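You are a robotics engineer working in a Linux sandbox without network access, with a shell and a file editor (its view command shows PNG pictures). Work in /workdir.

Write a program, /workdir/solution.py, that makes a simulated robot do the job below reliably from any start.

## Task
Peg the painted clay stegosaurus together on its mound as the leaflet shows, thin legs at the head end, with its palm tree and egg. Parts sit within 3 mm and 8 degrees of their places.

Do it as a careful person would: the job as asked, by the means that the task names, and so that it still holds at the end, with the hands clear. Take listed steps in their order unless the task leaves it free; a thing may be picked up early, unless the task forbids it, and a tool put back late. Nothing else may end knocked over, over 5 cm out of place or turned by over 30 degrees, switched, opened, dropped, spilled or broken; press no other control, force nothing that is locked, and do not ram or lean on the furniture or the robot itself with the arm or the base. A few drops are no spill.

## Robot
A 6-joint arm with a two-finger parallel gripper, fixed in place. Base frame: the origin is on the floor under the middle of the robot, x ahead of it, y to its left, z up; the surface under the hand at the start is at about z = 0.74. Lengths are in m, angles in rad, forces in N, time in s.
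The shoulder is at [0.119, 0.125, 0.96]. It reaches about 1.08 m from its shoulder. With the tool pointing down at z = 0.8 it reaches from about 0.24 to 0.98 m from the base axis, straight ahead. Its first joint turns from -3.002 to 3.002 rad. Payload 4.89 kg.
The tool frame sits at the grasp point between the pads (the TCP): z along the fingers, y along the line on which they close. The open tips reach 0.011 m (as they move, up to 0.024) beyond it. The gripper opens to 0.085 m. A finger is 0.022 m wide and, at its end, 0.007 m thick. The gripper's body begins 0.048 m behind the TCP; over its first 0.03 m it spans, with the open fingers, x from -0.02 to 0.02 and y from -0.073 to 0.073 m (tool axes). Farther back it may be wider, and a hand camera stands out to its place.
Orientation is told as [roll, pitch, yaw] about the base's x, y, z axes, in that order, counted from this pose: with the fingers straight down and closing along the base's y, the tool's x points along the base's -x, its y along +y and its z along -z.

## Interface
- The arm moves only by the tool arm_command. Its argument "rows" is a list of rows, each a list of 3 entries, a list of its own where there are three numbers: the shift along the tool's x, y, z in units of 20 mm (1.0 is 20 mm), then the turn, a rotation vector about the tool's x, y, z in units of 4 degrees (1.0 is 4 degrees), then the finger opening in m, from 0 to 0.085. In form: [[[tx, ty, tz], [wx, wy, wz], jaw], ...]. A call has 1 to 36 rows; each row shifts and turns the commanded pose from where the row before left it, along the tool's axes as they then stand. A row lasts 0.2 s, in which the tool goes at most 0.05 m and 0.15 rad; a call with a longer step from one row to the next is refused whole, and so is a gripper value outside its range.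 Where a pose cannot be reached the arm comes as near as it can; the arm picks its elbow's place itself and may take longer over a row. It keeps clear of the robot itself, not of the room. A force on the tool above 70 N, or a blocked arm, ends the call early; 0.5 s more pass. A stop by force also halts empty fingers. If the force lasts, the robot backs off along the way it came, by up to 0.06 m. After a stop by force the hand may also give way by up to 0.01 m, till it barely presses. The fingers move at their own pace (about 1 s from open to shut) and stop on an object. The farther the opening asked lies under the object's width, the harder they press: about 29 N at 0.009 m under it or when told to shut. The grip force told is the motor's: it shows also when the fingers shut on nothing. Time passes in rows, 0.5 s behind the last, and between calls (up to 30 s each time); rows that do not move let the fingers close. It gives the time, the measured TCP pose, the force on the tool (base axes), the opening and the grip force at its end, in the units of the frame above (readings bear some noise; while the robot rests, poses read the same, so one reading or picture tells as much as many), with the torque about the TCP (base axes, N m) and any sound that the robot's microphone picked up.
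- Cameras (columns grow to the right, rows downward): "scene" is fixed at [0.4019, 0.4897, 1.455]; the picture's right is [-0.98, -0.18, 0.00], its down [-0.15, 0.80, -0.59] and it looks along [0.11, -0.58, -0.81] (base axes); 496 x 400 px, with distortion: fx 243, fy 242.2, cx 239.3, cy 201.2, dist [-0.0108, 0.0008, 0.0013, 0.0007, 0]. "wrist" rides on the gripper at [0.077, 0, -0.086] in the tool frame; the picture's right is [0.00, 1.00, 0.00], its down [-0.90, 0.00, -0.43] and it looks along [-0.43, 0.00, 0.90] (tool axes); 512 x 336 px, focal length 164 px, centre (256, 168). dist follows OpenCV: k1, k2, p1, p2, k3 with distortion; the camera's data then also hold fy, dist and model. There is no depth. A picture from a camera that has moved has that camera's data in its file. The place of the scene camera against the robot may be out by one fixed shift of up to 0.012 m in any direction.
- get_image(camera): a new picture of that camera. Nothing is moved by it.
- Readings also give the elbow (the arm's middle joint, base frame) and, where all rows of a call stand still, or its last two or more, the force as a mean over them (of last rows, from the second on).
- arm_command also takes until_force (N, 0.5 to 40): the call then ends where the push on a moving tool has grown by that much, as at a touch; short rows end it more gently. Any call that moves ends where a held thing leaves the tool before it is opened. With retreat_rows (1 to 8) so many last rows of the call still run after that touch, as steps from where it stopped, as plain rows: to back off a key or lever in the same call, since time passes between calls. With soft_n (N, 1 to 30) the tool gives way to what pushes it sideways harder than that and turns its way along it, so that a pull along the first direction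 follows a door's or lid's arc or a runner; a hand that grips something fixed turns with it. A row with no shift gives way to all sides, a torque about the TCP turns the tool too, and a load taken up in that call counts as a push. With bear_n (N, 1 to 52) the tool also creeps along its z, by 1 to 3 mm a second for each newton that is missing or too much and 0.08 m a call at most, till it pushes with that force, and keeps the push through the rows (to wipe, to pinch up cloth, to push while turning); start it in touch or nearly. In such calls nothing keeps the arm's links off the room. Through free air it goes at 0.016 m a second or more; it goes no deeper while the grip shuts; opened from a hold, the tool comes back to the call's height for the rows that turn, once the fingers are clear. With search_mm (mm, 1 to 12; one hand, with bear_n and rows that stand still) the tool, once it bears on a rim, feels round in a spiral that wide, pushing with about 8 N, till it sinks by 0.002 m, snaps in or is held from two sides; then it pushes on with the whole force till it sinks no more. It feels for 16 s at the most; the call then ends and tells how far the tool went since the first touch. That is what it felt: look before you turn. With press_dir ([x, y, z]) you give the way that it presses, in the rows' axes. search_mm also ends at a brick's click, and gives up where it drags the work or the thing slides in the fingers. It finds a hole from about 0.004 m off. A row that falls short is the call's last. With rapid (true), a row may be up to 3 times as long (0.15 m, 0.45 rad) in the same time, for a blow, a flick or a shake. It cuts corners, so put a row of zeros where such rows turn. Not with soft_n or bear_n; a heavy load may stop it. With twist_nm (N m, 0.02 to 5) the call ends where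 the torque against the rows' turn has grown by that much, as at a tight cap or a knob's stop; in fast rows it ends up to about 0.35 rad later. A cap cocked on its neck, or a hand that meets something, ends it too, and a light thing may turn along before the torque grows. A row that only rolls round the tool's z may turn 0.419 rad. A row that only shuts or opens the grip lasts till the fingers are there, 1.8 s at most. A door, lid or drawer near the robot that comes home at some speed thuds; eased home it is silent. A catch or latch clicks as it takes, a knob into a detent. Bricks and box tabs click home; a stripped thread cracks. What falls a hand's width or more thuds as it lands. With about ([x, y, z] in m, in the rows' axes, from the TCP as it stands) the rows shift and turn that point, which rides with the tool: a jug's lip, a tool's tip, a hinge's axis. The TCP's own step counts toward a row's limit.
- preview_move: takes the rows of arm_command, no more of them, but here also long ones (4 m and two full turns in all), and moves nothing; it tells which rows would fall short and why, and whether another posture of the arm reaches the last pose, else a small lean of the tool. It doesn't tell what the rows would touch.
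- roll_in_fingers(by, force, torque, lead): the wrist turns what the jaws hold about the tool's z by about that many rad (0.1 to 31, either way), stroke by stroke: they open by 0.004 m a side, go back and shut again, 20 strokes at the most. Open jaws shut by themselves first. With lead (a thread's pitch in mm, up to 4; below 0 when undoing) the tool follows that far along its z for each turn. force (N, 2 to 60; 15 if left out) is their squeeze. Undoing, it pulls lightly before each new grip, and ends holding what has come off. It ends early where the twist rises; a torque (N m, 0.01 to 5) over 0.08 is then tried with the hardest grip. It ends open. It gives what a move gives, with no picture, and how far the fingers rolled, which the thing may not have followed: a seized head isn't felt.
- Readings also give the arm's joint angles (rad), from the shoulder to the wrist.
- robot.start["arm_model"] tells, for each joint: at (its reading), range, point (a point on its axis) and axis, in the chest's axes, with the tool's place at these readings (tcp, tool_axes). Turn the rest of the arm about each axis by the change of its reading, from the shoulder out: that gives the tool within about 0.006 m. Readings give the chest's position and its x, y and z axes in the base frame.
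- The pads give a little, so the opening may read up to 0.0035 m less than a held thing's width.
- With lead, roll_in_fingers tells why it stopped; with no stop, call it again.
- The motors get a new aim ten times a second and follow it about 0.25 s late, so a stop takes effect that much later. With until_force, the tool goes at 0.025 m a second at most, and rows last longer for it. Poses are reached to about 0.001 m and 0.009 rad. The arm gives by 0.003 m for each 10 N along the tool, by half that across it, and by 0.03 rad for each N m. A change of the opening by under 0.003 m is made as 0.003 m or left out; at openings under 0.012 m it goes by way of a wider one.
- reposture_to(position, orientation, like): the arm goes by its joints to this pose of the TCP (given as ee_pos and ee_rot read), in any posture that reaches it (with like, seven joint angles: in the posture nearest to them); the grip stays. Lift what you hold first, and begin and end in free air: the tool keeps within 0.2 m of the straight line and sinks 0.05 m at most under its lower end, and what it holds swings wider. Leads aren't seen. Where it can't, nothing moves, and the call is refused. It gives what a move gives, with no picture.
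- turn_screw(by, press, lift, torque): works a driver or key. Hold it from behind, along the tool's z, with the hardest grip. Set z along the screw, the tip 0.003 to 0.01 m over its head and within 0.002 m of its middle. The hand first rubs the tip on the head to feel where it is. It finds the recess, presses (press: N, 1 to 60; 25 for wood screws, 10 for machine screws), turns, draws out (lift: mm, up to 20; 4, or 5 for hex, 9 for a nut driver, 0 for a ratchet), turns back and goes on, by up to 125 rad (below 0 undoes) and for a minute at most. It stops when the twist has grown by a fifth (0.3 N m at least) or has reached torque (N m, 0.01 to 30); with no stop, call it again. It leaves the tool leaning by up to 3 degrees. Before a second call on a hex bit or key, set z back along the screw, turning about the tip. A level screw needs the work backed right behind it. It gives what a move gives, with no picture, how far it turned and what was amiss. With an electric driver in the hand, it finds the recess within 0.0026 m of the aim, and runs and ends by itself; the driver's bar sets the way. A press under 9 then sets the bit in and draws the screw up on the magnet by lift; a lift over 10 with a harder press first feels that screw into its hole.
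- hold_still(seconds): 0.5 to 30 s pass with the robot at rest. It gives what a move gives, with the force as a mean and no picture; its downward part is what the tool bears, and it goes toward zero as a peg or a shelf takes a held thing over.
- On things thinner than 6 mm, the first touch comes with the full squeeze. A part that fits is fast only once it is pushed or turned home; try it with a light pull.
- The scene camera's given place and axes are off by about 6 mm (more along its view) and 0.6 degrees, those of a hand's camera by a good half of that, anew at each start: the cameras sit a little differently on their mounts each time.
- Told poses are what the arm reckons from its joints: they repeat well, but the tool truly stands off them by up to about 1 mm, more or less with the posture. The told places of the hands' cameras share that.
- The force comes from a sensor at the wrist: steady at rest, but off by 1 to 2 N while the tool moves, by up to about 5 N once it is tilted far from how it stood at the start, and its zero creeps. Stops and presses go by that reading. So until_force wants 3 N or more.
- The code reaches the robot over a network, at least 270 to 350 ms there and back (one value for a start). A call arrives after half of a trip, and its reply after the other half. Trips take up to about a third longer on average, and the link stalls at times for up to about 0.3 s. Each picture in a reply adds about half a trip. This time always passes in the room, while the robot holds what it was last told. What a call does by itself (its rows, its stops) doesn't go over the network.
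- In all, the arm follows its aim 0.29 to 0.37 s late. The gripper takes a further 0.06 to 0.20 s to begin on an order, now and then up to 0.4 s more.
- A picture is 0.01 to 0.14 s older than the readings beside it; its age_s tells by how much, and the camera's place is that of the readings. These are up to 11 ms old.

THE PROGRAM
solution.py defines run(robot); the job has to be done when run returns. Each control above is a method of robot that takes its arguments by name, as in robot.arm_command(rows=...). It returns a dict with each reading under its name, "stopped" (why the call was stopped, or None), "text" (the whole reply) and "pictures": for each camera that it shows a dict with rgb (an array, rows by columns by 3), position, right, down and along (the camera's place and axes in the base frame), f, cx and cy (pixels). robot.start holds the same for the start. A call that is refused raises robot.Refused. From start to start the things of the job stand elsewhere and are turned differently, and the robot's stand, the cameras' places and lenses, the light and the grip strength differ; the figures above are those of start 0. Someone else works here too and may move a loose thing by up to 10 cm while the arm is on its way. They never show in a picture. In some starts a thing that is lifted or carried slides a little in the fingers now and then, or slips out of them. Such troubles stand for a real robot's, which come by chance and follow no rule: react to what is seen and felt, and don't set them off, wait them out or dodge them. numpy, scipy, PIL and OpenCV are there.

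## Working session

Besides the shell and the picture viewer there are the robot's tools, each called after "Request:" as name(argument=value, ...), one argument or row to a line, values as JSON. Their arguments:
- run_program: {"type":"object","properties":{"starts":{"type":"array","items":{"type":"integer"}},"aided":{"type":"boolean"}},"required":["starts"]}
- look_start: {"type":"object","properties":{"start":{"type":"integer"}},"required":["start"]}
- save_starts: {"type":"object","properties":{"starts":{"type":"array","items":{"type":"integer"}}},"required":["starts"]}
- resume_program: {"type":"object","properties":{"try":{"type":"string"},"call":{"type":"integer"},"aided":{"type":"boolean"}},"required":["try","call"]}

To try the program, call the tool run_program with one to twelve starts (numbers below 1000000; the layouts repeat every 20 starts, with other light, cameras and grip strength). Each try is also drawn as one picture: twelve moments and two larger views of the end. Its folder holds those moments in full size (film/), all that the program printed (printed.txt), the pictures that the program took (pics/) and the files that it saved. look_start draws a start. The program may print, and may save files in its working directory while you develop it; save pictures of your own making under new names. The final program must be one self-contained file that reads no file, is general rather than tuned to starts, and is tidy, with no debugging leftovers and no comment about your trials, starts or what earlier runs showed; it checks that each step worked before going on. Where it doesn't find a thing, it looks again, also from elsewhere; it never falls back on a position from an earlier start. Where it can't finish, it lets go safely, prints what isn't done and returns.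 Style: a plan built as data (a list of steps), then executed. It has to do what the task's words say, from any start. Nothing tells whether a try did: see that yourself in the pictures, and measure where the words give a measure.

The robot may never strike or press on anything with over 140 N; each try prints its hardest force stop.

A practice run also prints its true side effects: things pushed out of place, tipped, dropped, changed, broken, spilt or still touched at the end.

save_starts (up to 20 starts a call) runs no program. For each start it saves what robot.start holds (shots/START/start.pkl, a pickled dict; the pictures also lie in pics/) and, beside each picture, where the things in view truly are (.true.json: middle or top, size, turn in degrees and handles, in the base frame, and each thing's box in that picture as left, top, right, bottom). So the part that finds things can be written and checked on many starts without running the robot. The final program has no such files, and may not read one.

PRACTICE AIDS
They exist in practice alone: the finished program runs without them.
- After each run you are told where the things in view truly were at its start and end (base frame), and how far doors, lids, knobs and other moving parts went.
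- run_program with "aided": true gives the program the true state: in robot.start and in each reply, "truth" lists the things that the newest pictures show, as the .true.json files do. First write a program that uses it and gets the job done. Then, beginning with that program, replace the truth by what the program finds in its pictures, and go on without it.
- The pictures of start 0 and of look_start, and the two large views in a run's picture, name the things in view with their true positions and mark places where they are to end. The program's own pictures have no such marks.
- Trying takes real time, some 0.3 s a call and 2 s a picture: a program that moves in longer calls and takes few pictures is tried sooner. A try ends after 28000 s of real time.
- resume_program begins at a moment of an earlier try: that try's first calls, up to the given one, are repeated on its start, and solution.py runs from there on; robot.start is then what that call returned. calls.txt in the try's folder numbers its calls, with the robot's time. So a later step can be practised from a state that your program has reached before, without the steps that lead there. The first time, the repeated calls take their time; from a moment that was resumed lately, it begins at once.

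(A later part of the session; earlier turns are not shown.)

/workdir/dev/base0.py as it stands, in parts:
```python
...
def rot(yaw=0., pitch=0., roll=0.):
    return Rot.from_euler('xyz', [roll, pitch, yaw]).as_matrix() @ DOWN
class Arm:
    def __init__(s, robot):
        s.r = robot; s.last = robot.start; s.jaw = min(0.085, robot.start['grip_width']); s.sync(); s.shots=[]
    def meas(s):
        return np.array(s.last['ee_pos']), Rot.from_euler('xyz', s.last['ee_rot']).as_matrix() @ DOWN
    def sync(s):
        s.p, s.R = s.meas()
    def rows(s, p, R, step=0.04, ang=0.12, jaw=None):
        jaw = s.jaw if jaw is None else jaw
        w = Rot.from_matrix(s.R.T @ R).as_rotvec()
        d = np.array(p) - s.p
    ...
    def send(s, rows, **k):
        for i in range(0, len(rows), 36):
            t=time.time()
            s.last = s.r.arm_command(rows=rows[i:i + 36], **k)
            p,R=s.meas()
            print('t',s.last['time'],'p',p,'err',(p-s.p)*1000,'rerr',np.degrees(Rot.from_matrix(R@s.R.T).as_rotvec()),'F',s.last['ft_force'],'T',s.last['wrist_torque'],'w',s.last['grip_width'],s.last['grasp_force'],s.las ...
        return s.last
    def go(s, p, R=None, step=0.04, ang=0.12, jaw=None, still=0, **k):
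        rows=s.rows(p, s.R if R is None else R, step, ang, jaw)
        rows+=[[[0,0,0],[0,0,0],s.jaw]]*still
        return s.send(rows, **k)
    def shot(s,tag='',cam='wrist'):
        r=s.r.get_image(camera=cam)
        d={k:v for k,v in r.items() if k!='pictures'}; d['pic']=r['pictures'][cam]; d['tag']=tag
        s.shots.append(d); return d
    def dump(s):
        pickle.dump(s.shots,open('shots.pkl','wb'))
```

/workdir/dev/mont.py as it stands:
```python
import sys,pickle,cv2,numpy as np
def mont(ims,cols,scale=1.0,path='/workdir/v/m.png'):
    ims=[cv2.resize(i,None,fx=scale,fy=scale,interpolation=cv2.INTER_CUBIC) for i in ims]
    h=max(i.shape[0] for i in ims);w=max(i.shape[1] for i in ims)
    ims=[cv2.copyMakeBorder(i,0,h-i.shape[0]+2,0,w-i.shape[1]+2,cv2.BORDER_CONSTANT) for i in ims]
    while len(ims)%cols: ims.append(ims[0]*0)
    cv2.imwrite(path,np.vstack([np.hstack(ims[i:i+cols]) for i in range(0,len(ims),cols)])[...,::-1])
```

View /workdir/v/a.png

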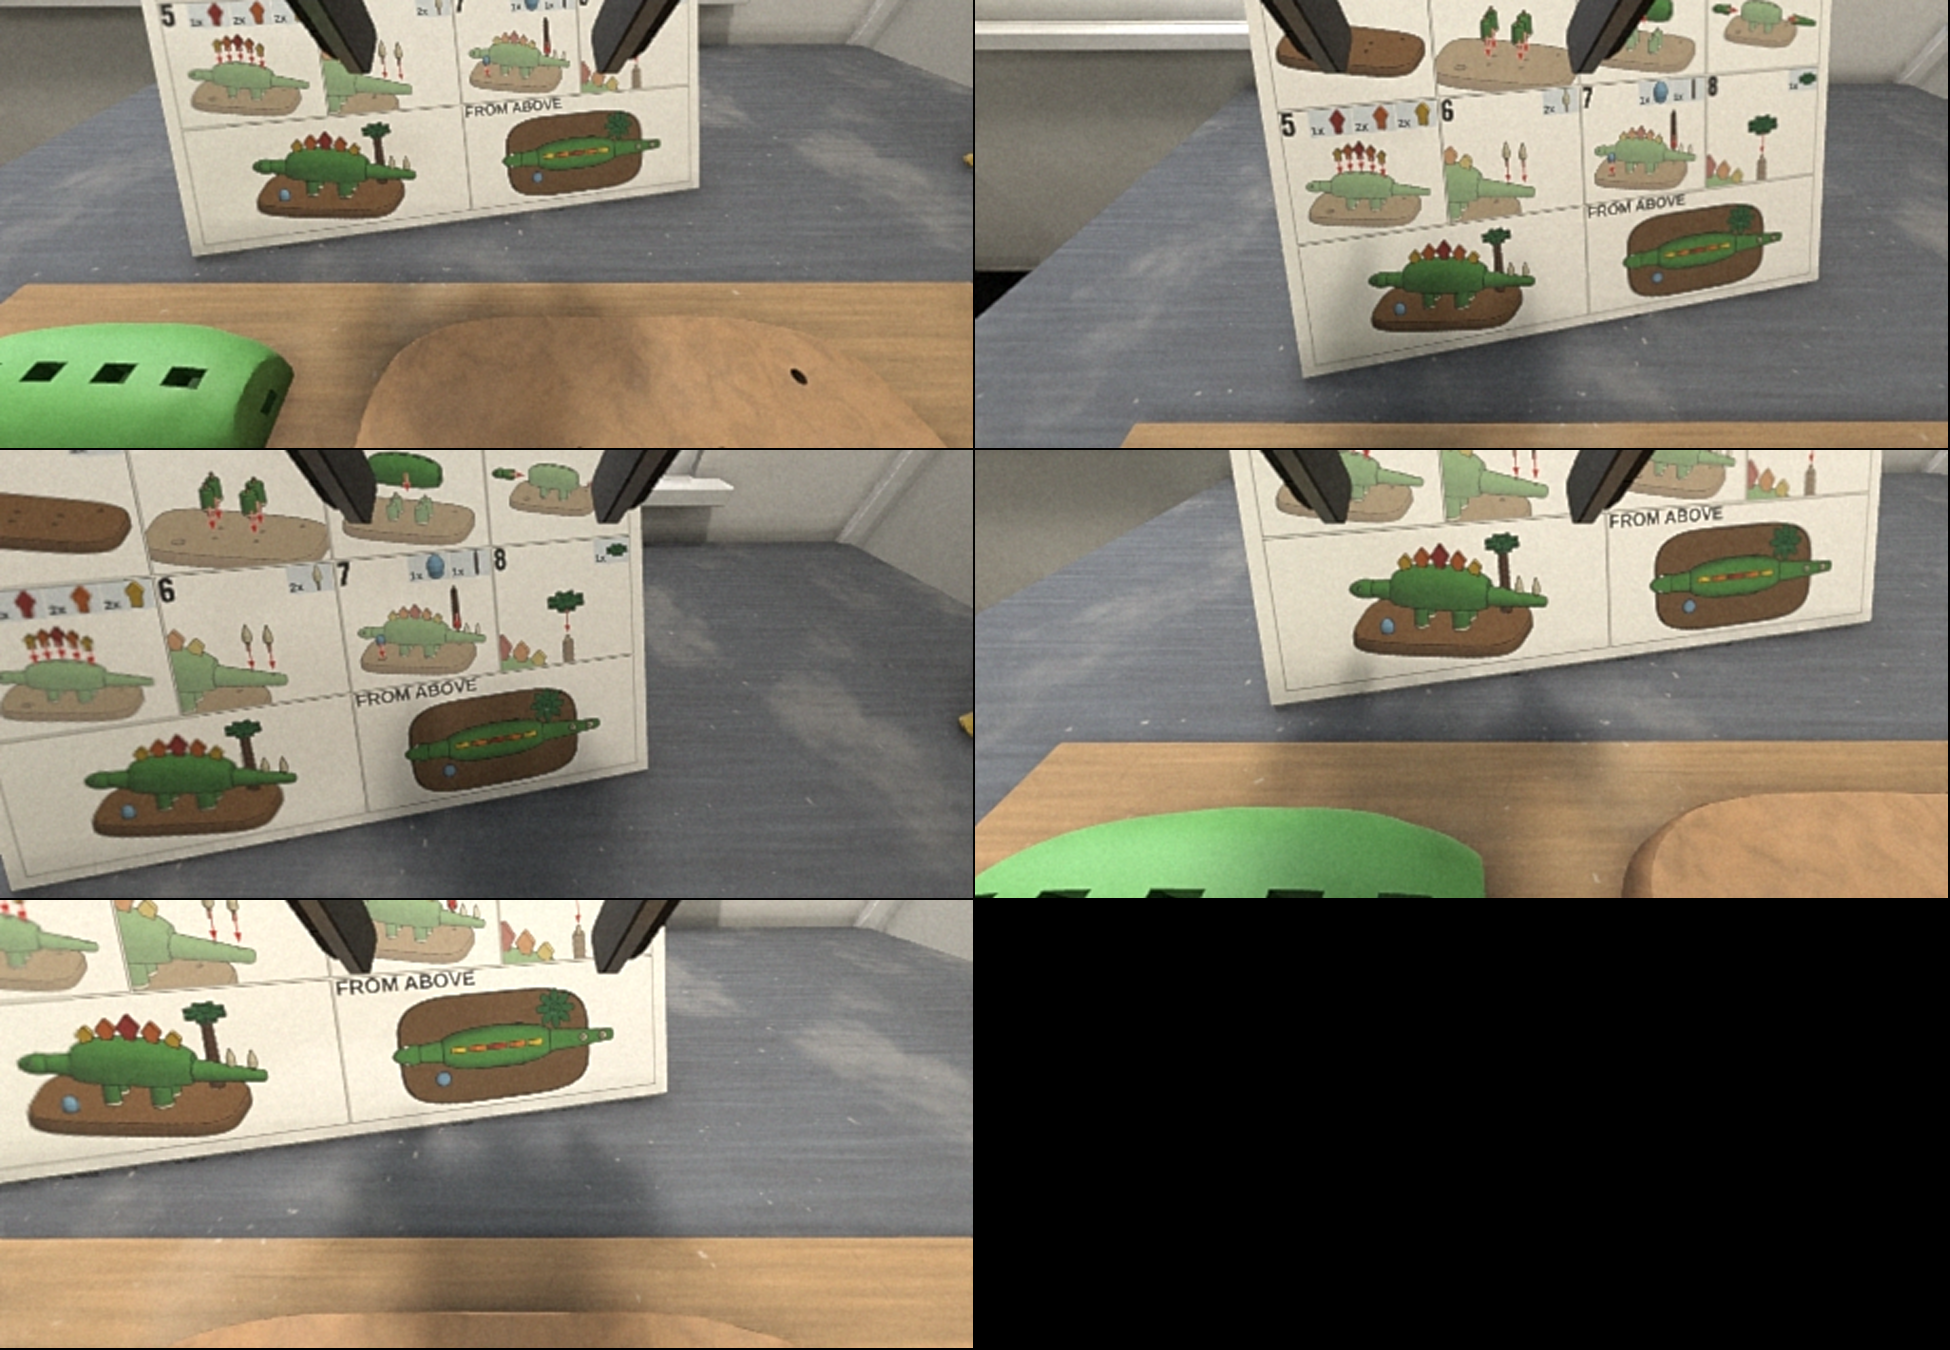

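View /workdir/v/b.png

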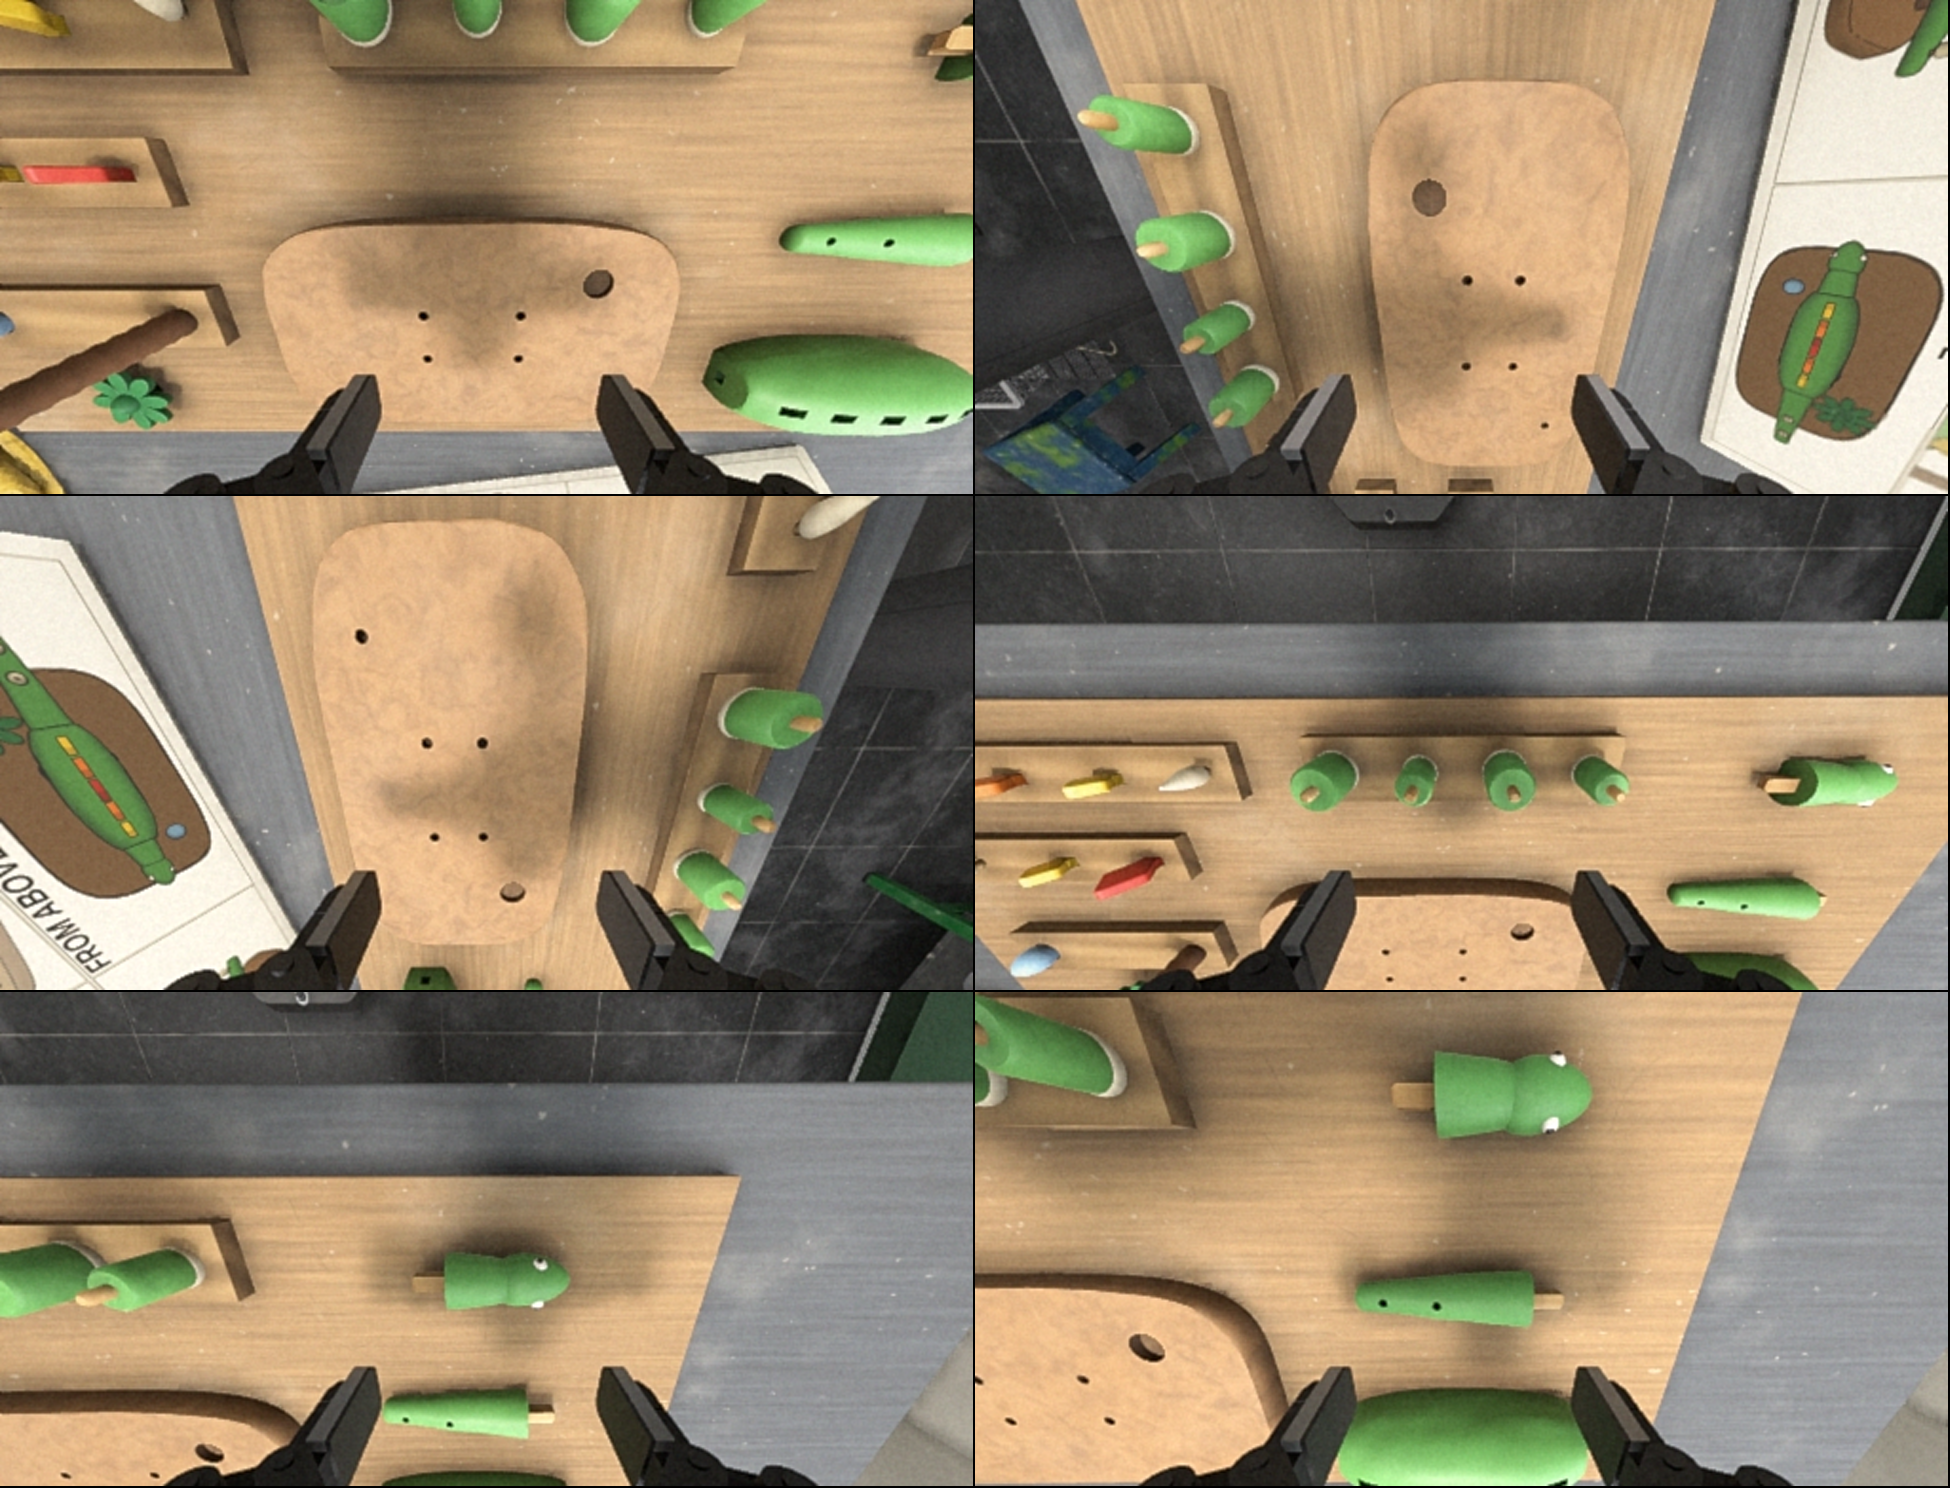

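View /workdir/v/c.png

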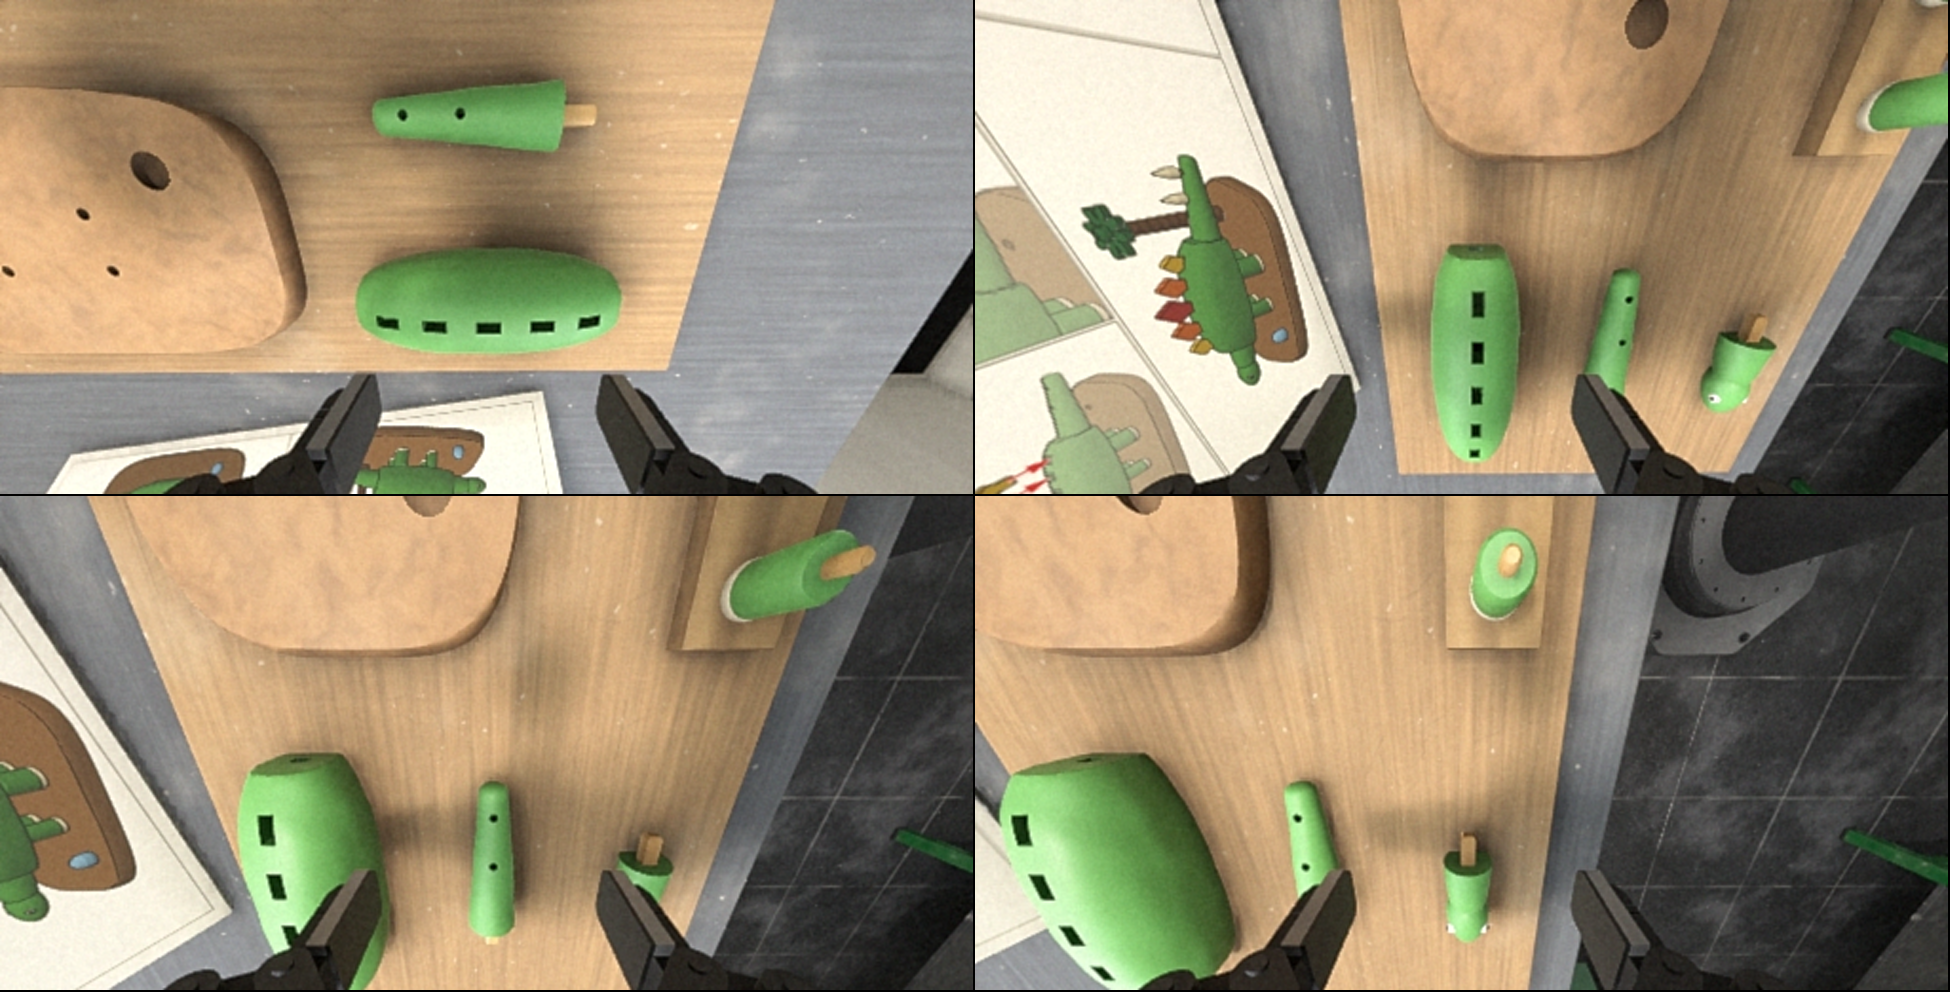

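View /workdir/v/d.png

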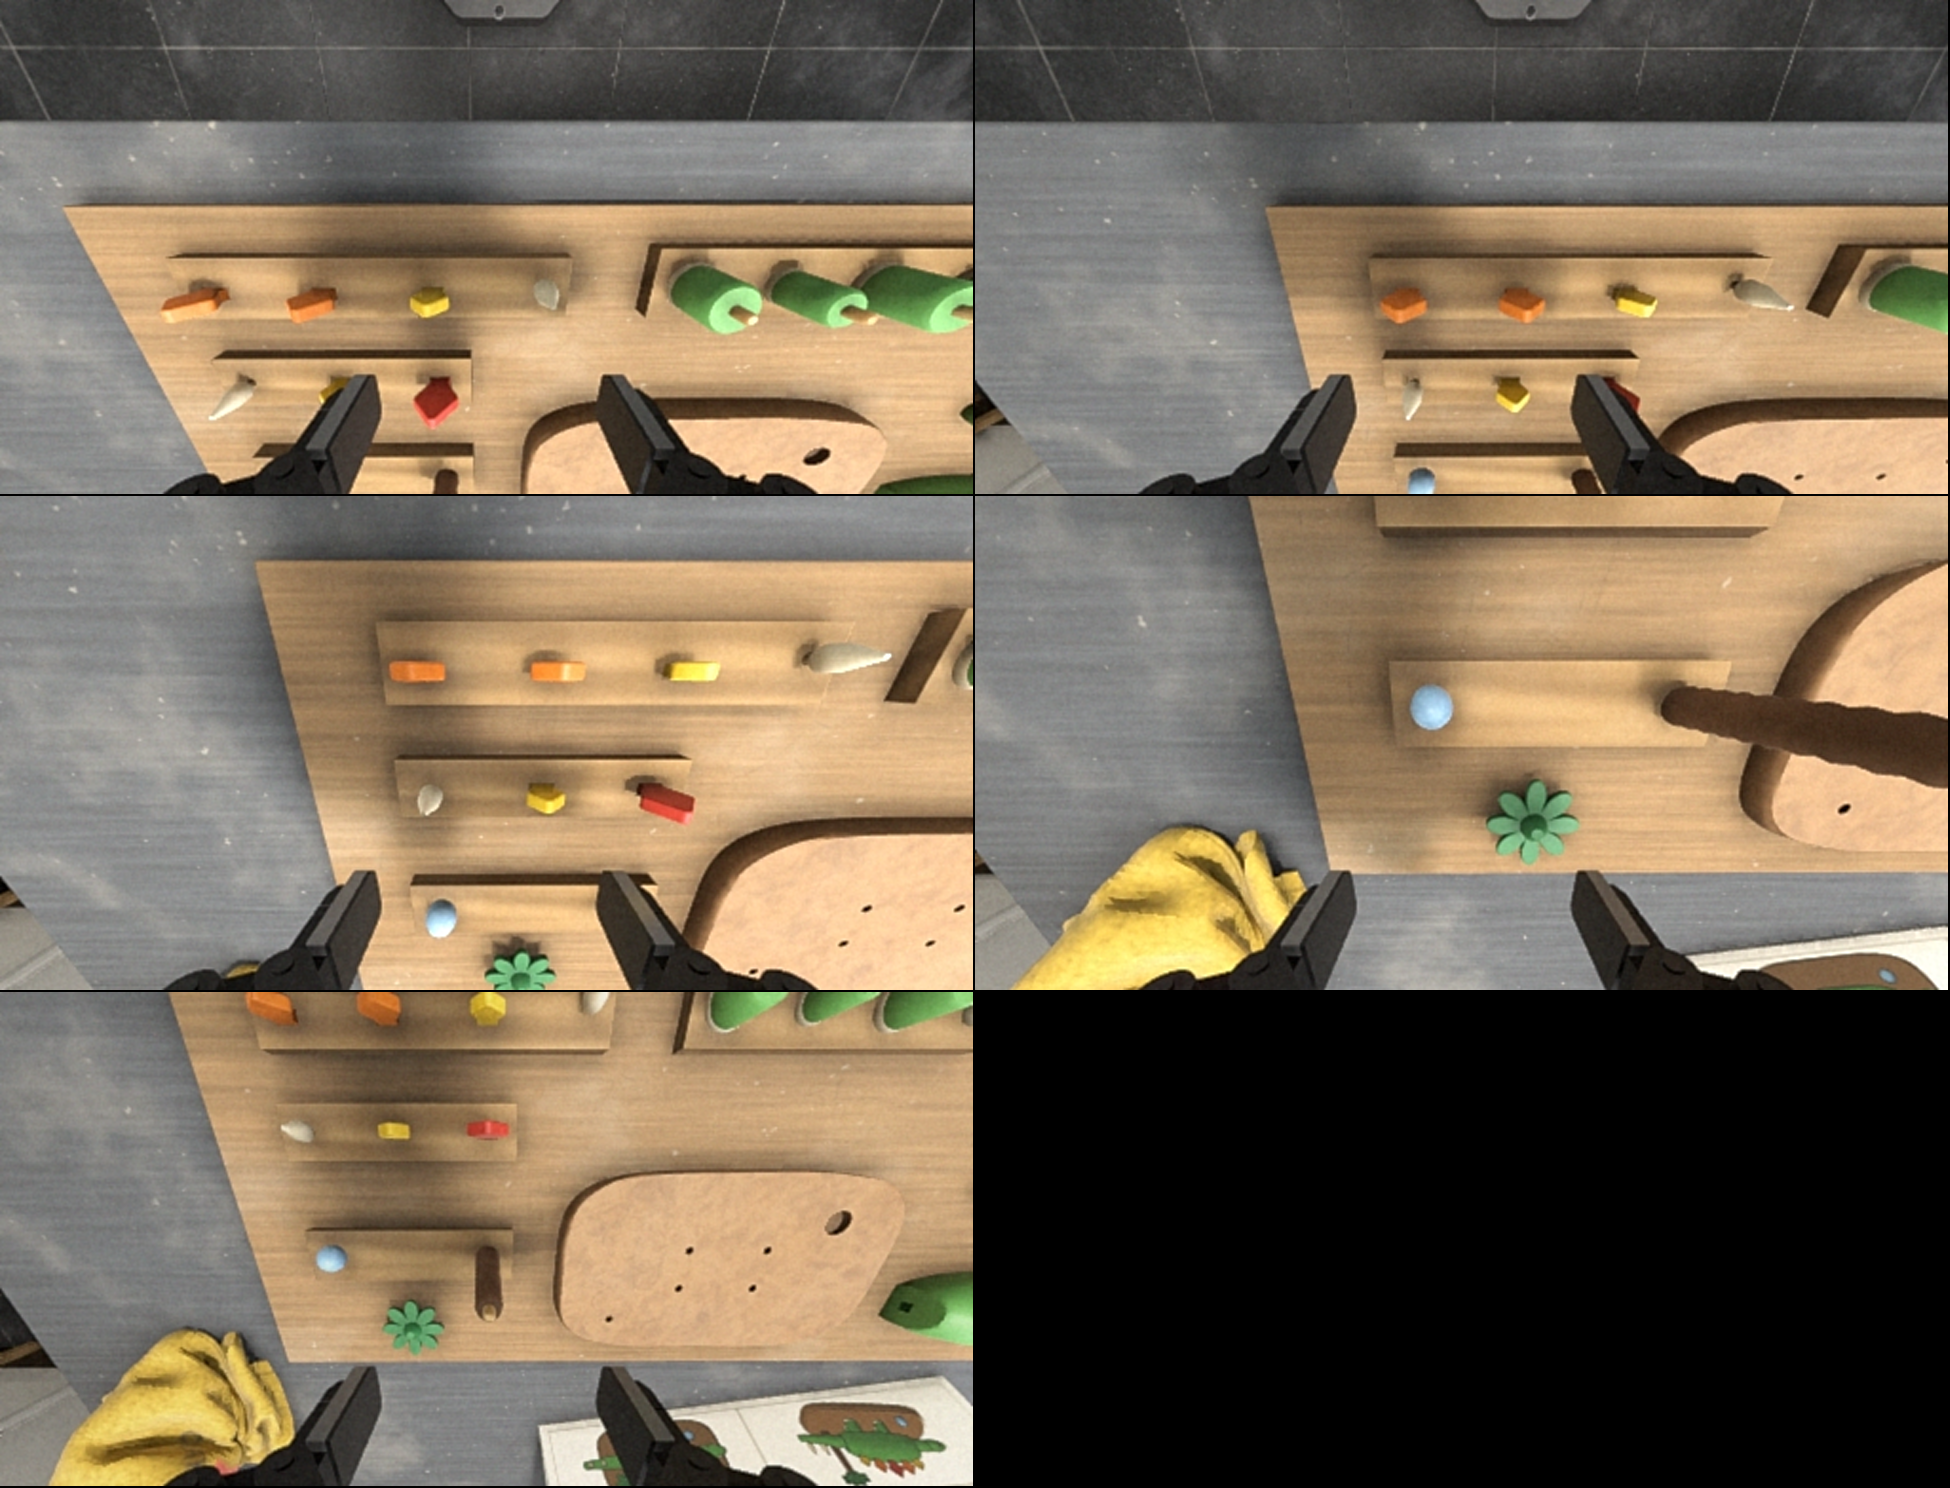

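```bash
cd /workdir
cat > dev/ba0.py <<'EOF'
import sys,pickle,cv2,numpy as np
from scipy.spatial.transform import Rotation as Rot
from scipy.optimize import least_squares
np.set_printoptions(precision=4, suppress=True, linewidth=200)
def cam(p,m=None):
    R=np.array([p['right'],p['down'],p['along']]).T; R=Rot.from_matrix(R).as_matrix(); c=np.array(p['position'])
    if m is not None: c=c+R@m[:3]; R=R@Rot.from_rotvec(m[3:6]).as_matrix()
    return c,R
def proj(p,X,m=None):
    c,R=cam(p,m); q=(np.atleast_2d(X)-c)@R
    f=p['f']*(1+m[6]) if m is not None and len(m)>6 else p['f']
    uv=q[:,:2]/q[:,2:]*f+[p['cx']-.5,p['cy']-.5]
    return uv
def back(p,uv,z,m=None):
    c,R=cam(p,m); d=R@np.array([(uv[0]+.5-p['cx'])/p['f'],(uv[1]+.5-p['cy'])/p['f'],1]); return c+d*(z-c[2])/d[2]
def blobs(rgb,k=15):
    g=rgb.max(2).astype(np.float32)
    bg=cv2.morphologyEx(cv2.GaussianBlur(g,(0,0),0.7),cv2.MORPH_CLOSE,cv2.getStructuringElement(cv2.MORPH_ELLIPSE,(k,k)))
    bg=cv2.medianBlur(rgb.max(2),k).astype(np.float32)
    d=np.clip(1-g/np.maximum(bg,30),0,1)
    n,l,st,ce=cv2.connectedComponentsWithStats((d>0.45).astype(np.uint8))
    out=[]
    for i in range(1,n):
        if st[i,4]<3 or st[i,4]>150: continue
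        m=cv2.dilate((l==i).astype(np.uint8),np.ones((3,3)))>0
        w=np.clip((d[m]-0.1)/0.6,0,1);y,x=np.nonzero(m)
        out.append([(w*x).sum()/w.sum(),(w*y).sum()/w.sum(),w.sum()])
    return np.array(out)
if __name__=='__main__':
    S=pickle.load(open('/workdir/runs/003_start0/shots.pkl','rb'))
    P=[s['pic'] for s in S]
    B=[blobs(p['rgb']) for p in P]
    for b in B[7]: 
        x=back(P[7],b,0.772)
        if abs(x[0]-.738)<.07 and abs(x[1]-.12)<.13: print(b,x)
    X0=np.array([x for x in (back(P[7],b,0.772) for b in B[7]) if abs(x[0]-.738)<.06 and abs(x[1]-.12)<.12])
    obs=[]
    for i,p in enumerate(P):
        for j,u in enumerate(proj(p,X0)):
            d=np.linalg.norm(B[i][:,:2]-u,axis=1)
            if d.min()<7 and 5<u[0]<507 and 5<u[1]<300: obs.append((i,j,B[i][d.argmin(),:2]))
    def res(x):
        X=x[6:].reshape(-1,3)
        return np.r_[np.concatenate([proj(P[i],X[j],x[:6])[0]-u for i,j,u in obs]),x[:3]/0.003*.15,x[3:6]/.006*.15]
    r=least_squares(res,np.r_[np.zeros(6),X0.ravel()],loss='soft_l1',f_scale=0.3,x_scale=0.001)
    print(r.x[:3]*1000,np.degrees(r.x[3:6]));print(r.x[6:].reshape(-1,3))
    e=r.fun[:-6].reshape(-1,2)
    for i in sorted(set(o[0] for o in obs)): print(i,np.round(np.array([e[k] for k,o in enumerate(obs) if o[0]==i]).ravel(),2))
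    np.save('/workdir/dev/m0.npy',r.x[:6])
EOF
python3 dev/ba0.py
```

```text
[258.7297 147.2025  19.2447] [0.7239 0.1485 0.772 ]
[286.5196 147.2124  19.4279] [0.7549 0.1485 0.772 ]
[258.0864 192.419   12.4313] [0.7237 0.0882 0.772 ]
[282.6279 192.4694  11.1502] [0.755  0.0882 0.772 ]
[318.9757 200.2461  36.6363] [0.8034 0.0762 0.772 ]
[299.3953 223.543    7.879 ] [0.7826 0.0359 0.772 ]
[-1.5238 -0.304  -0.5279] [0.3079 0.1943 0.0492]
[[0.723  0.1502 0.7724]
 [0.754  0.1502 0.7723]
 [0.7229 0.0902 0.7724]
 [0.754  0.0901 0.7723]
 [0.7815 0.0382 0.7723]]
1 [ 0.02 -0.01]
6 [ 0.14  0.08  0.28 -0.04  0.18  0.05  0.06 -0.02]
7 [-0.01 -0.11  0.01 -0.14  0.03 -0.07 -0.05 -0.05  0.02 -0.14]
8 [-0.01  0.06  0.11  0.04  0.13 -0.02  0.05 -0.14  0.1   0.04]
9 [-0.32  0.14 -0.13  0.13 -0.19  0.03 -0.19  0.1  -0.16  0.13]
10 [ 0.04 -0.07  0.09  0.04  0.01 -0.07]
11 [ 0.08 -0.01  0.12 -0.11  0.12 -0.01]
12 [-0.3   0.18 -0.2   0.16]
16 [ 0.24 -0.56 -2.87  3.08 -0.71  6.4 ]
17 [ 0.15  0.01  0.22 -0.11  0.34 -0.14  2.51  1.17]
18 [-0.31  0.05 -0.26 -0.02 -0.11  0.01 -0.33  0.03 -0.15  0.16]
19 [0.03 0.07]
20 [-0.06 -0.17  0.11 -0.24  0.01 -0.24  0.01 -0.18 -0.02 -0.22]
```

```bash
cd /workdir; python3 - <<'EOF'
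s=open('dev/base0.py').read()
s=s.replace("""print('t',s.last['time'],'p',p,'err',(p-s.p)*1000,'rerr',np.degrees(Rot.from_matrix(R@s.R.T).as_rotvec()),'F',s.last['ft_force'],'T',s.last['wrist_torque'],'w',s.last['grip_width'],s.last['grasp_force'],s.last['stopped'],list(s.last.get('pictures',{})),k)""",
"""if s.verbose: print('t',s.last['time'],'p',p,'e',np.round((p-s.p)*1000,1),'r',np.round(np.degrees(Rot.from_matrix(R@s.R.T).as_rotvec()),1),'F',s.last['ft_force'],'T',s.last['wrist_torque'],'w',s.last['grip_width'],s.last['grasp_force'],s.last['stopped'] or '',k or '')""")
s=s.replace("class Arm:\n","class Arm:\n    verbose=False\n")
s=s.replace("d['tag']=tag","d['tag']=tag; d['ee']=s.meas(); d['w']=s.last['grip_width']")
s+='''    def fine(s,p,R=None,**k):
        R=s.R if R is None else R
        s.go(p,R,still=1,**k)
        s.sync(); s.go(p,R,still=1)
    def grip(s,w):
        s.jaw=w; return s.send([[[0,0,0],[0,0,0],w]])
    def tr(s,name,near):
        t=[x for x in s.last['truth'] if name in x['name']]
        if t:
            x=min(t,key=lambda x:np.linalg.norm(np.array(x['centre'][:2])-near[:2])); print('  TRUTH',x['name'],x['centre'],x['yaw'],x['tilt'],x['foot_top_z'])
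'''
open('dev/base0.py','w').write(s)
EOF
cat > dev/e2.py <<'EOF'
def run(robot):
    a=Arm(robot)
    legs=[((0.578,0.075),(0.754,0.090),0),((0.578,0.175),(0.723,0.090),0.001),((0.578,0.125),(0.754,0.150),0.002),((0.578,0.225),(0.723,0.150),0.0)]
    for (x,y),(hx,hy),off in legs:
        a.verbose=False
        a.go([x,y,0.87],rot(),jaw=0.042)
        a.fine([x,y,0.85],rot()); a.shot('pre')
        a.verbose=True
        a.go([x,y,0.795],step=0.01,still=2)
        a.grip(0.0); a.go(a.p,still=3); a.shot('gripped')
        a.go([x,y,0.80],step=0.002,still=3)
        a.go([x,y,0.85],step=0.01,still=3); a.shot('lifted')
        a.verbose=False
        a.go([hx,hy+off,0.86]); a.fine([hx,hy+off,0.82],rot()); a.shot('over')
        a.verbose=True
        for z in (0.815,0.813,0.811,0.809,0.807,0.805,0.803,0.801,0.800,0.799,0.798):
            a.go([hx,hy+off,z],step=0.002,still=3)
            if a.last['ft_force'][2]>20: break
        a.shot('in'); a.go(a.p,still=1); a.tr('leg',np.array([hx,hy]))
        a.grip(0.04)
        a.go([hx,hy,0.87],step=0.02); a.shot('after'); a.go(a.p,still=1); a.tr('leg',np.array([hx,hy]))
    a.dump()
EOF
cat dev/base0.py dev/e2.py > solution.py
```

```text
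(no output)
```

Request:
run_program(
  starts=[0],
  aided=true,
)

```text
start 0: the program ran to its end; ended at 203 s after 124 calls; force stops 0; side effects: none; picture: runs/004_start0/film.png
truly, at the start (base frame, m): thin green leg middle [0.578, 0.225, 0.782], turned -90.0 degrees; thin green leg middle [0.578, 0.125, 0.782], turned -90.0 degrees; thick green leg middle [0.578, 0.075, 0.782], turned -90.0 degrees; thick green leg middle [0.578, 0.175, 0.782], turned -90.0 degrees; green dinosaur body middle [0.773, 0.365, 0.78], turned -90.0 degrees; green dinosaur head middle [0.588, 0.378, 0.765], turned -90.0 degrees; green dinosaur tail middle [0.678, 0.363, 0.764], turned -90.0 degrees; yellow back plate middle [0.583, -0.065, 0.771], turned -90.0 degrees; orange back plate middle [0.583, -0.185, 0.774], turned -90.0 degrees; red back plate middle [0.643, -0.065, 0.778], turned -90.0 degrees; orange back plate middle [0.583, -0.125, 0.774], turned -90.0 degrees; yellow back plate middle [0.643, -0.125, 0.771], turned -90.0 degrees; cream tail spike middle [0.643, -0.185, 0.774], turned -90.0 degrees; brown palm trunk middle [0.728, -0.065, 0.814], turned -90.0 degrees; green palm crown middle [0.793, -0.13, 0.765], turned -90.0 degrees; blue clay egg middle [0.728, -0.185, 0.772], turned -90.0 degrees
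truly, at the end (base frame, m): thin green leg middle [0.723, 0.15, 0.788], turned -90.0 degrees; thin green leg middle [0.754, 0.15, 0.788], turned -107.0 degrees; thick green leg middle [0.754, 0.09, 0.788], turned -90.0 degrees; thick green leg middle [0.723, 0.091, 0.788], turned -99.0 degrees; green dinosaur body middle [0.773, 0.365, 0.78], turned -90.0 degrees; green dinosaur head middle [0.588, 0.378, 0.765], turned -90.0 degrees; green dinosaur tail middle [0.678, 0.363, 0.764], turned -90.0 degrees; yellow back plate middle [0.583, -0.065, 0.771], turned -90.0 degrees; red back plate middle [0.643, -0.065, 0.778], turned -90.0 degrees; cream tail spike middle [0.578, -0.005, 0.774], turned -90.0 degrees; brown palm trunk middle [0.728, -0.065, 0.814], turned -90.0 degrees; green palm crown middle [0.793, -0.13, 0.765], turned -90.0 degrees; brown clay mound middle [0.738, 0.12, 0.762], turned -90.0 degrees; figure parts board middle [0.688, 0.12, 0.753], turned -90.0 degrees; dinosaur leaflet middle [0.991, 0.217, 0.873], turned -81.0 degrees
.2 p [0.5776 0.2252 0.7946] e [-0.4  0.2 -0.4] r [-0.1  0.1  0. ] F [0.4, 0.1, -0.2] T [0.0, 0.04, 0.02] w 0.02 29.2  
t 162.1 p [0.5776 0.2252 0.7946] e [-0.4  0.2 -0.4] r [-0.1  0.1  0. ] F [0.4, -0.2, -0.2] T [0.04, 0.04, 0.01] w 0.02 29.0  
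t 164.8 p [0.5777 0.2252 0.7993] e [-0.3  0.2 -0.7] r [-0.1  0.1  0. ] F [-0.2, -0.4, -0.2] T [0.05, -0.04, -0.01] w 0.02 29.2  
t 167.4 p [0.5775 0.2253 0.8497] e [-0.5  0.3 -0.3] r [-0.1  0.1  0. ] F [-0.2, -0.5, -0.8] T [0.07, -0.03, -0.03] w 0.02 28.7  
t 175.7 p [0.7232 0.1499 0.8146] e [ 0.2 -0.1 -0.4] r [0.  0.3 0. ] F [-0.4, -0.4, -0.2] T [0.07, -0.05, 0.0] w 0.02 28.4  
t 177.8 p [0.7232 0.1497 0.8124] e [ 0.2 -0.3 -0.6] r [0.  0.3 0. ] F [0.1, -0.5, 0.2] T [0.07, 0.01, 0.01] w 0.02 28.8  
t 179.6 p [0.7231 0.1499 0.8105] e [ 0.1 -0.1 -0.5] r [0.  0.3 0. ] F [-1.1, -0.3, 0.2] T [0.06, -0.04, 0.01] w 0.02 29.1  
t 181.6 p [0.7227 0.1498 0.8087] e [-0.3 -0.2 -0.3] r [0.  0.3 0. ] F [-0.3, -0.3, 0.3] T [0.05, -0.03, 0.01] w 0.02 28.8  
t 183.6 p [0.7229 0.1498 0.8067] e [-0.1 -0.2 -0.3] r [0.  0.3 0. ] F [-0.2, -0.2, -0.1] T [0.03, -0.02, 0.01] w 0.02 28.3  
t 185.7 p [0.723  0.1497 0.805 ] e [ 0.  -0.3  0. ] r [0.  0.3 0. ] F [0.3, -0.2, -0.2] T [0.02, 0.05, 0.01] w 0.02 29.3  
t 187.7 p [0.7229 0.1497 0.803 ] e [-0.1 -0.3  0. ] r [0.  0.3 0. ] F [-0.1, -0.3, 0.3] T [0.04, -0.02, 0.01] w 0.02 28.8  
t 189.7 p [0.7229 0.1497 0.8008] e [-0.1 -0.3 -0.2] r [0.  0.3 0. ] F [-0.2, 0.0, -0.2] T [0.0, -0.03, 0.01] w 0.02 28.3  
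t 191.5 p [0.7229 0.1497 0.8007] e [-0.1 -0.3  0.7] r [0.  0.2 0. ] F [-0.5, -0.2, 2.2] T [0.04, -0.05, 0.03] w 0.02 29.2  
t 193.3 p [0.7228 0.1497 0.8006] e [-0.2 -0.3  1.6] r [0.  0.2 0. ] F [-0.9, -0.2, 4.7] T [0.03, -0.05, 0.02] w 0.02 28.7  
t 195.1 p [0.7228 0.1497 0.8006] e [-0.2 -0.3  2.6] r [0.  0.2 0. ] F [-1.6, -0.2, 6.9] T [0.02, -0.05, 0.02] w 0.02 28.8  
t 197.0 p [0.7229 0.1497 0.8006] e [-0.1 -0.3  2.6] r [0.  0.2 0. ] F [-1.4, -0.4, 6.9] T [0.05, -0.01, 0.03] w 0.02 28.7  
  TRUTH thin green leg [0.723, 0.15, 0.788] -90.0 0 [0.76, 0.816]
t 199.1 p [0.7228 0.1497 0.8006] e [-0.2 -0.3  2.6] r [0.  0.3 0. ] F [-0.3, -0.2, -0.2] T [0.02, -0.03, 0.02] w 0.0404 0.2  
t 200.9 p [0.7226 0.1499 0.8704] e [-0.4 -0.1  0.4] r [0.  0.2 0. ] F [-0.3, -0.3, -0.6] T [0.04, -0.05, -0.01] w 0.0404 0.1  
t 202.8 p [0.7227 0.1499 0.8702] e [-0.3 -0.1  0.2] r [0.  0.3 0. ] F [-0.1, -0.5, -0.6] T [0.07, -0.03, -0.02] w 0.0404 0.1  
  TRUTH thin green leg [0.723, 0.15, 0.788] -90.0 0 [0.76, 0.816]
```

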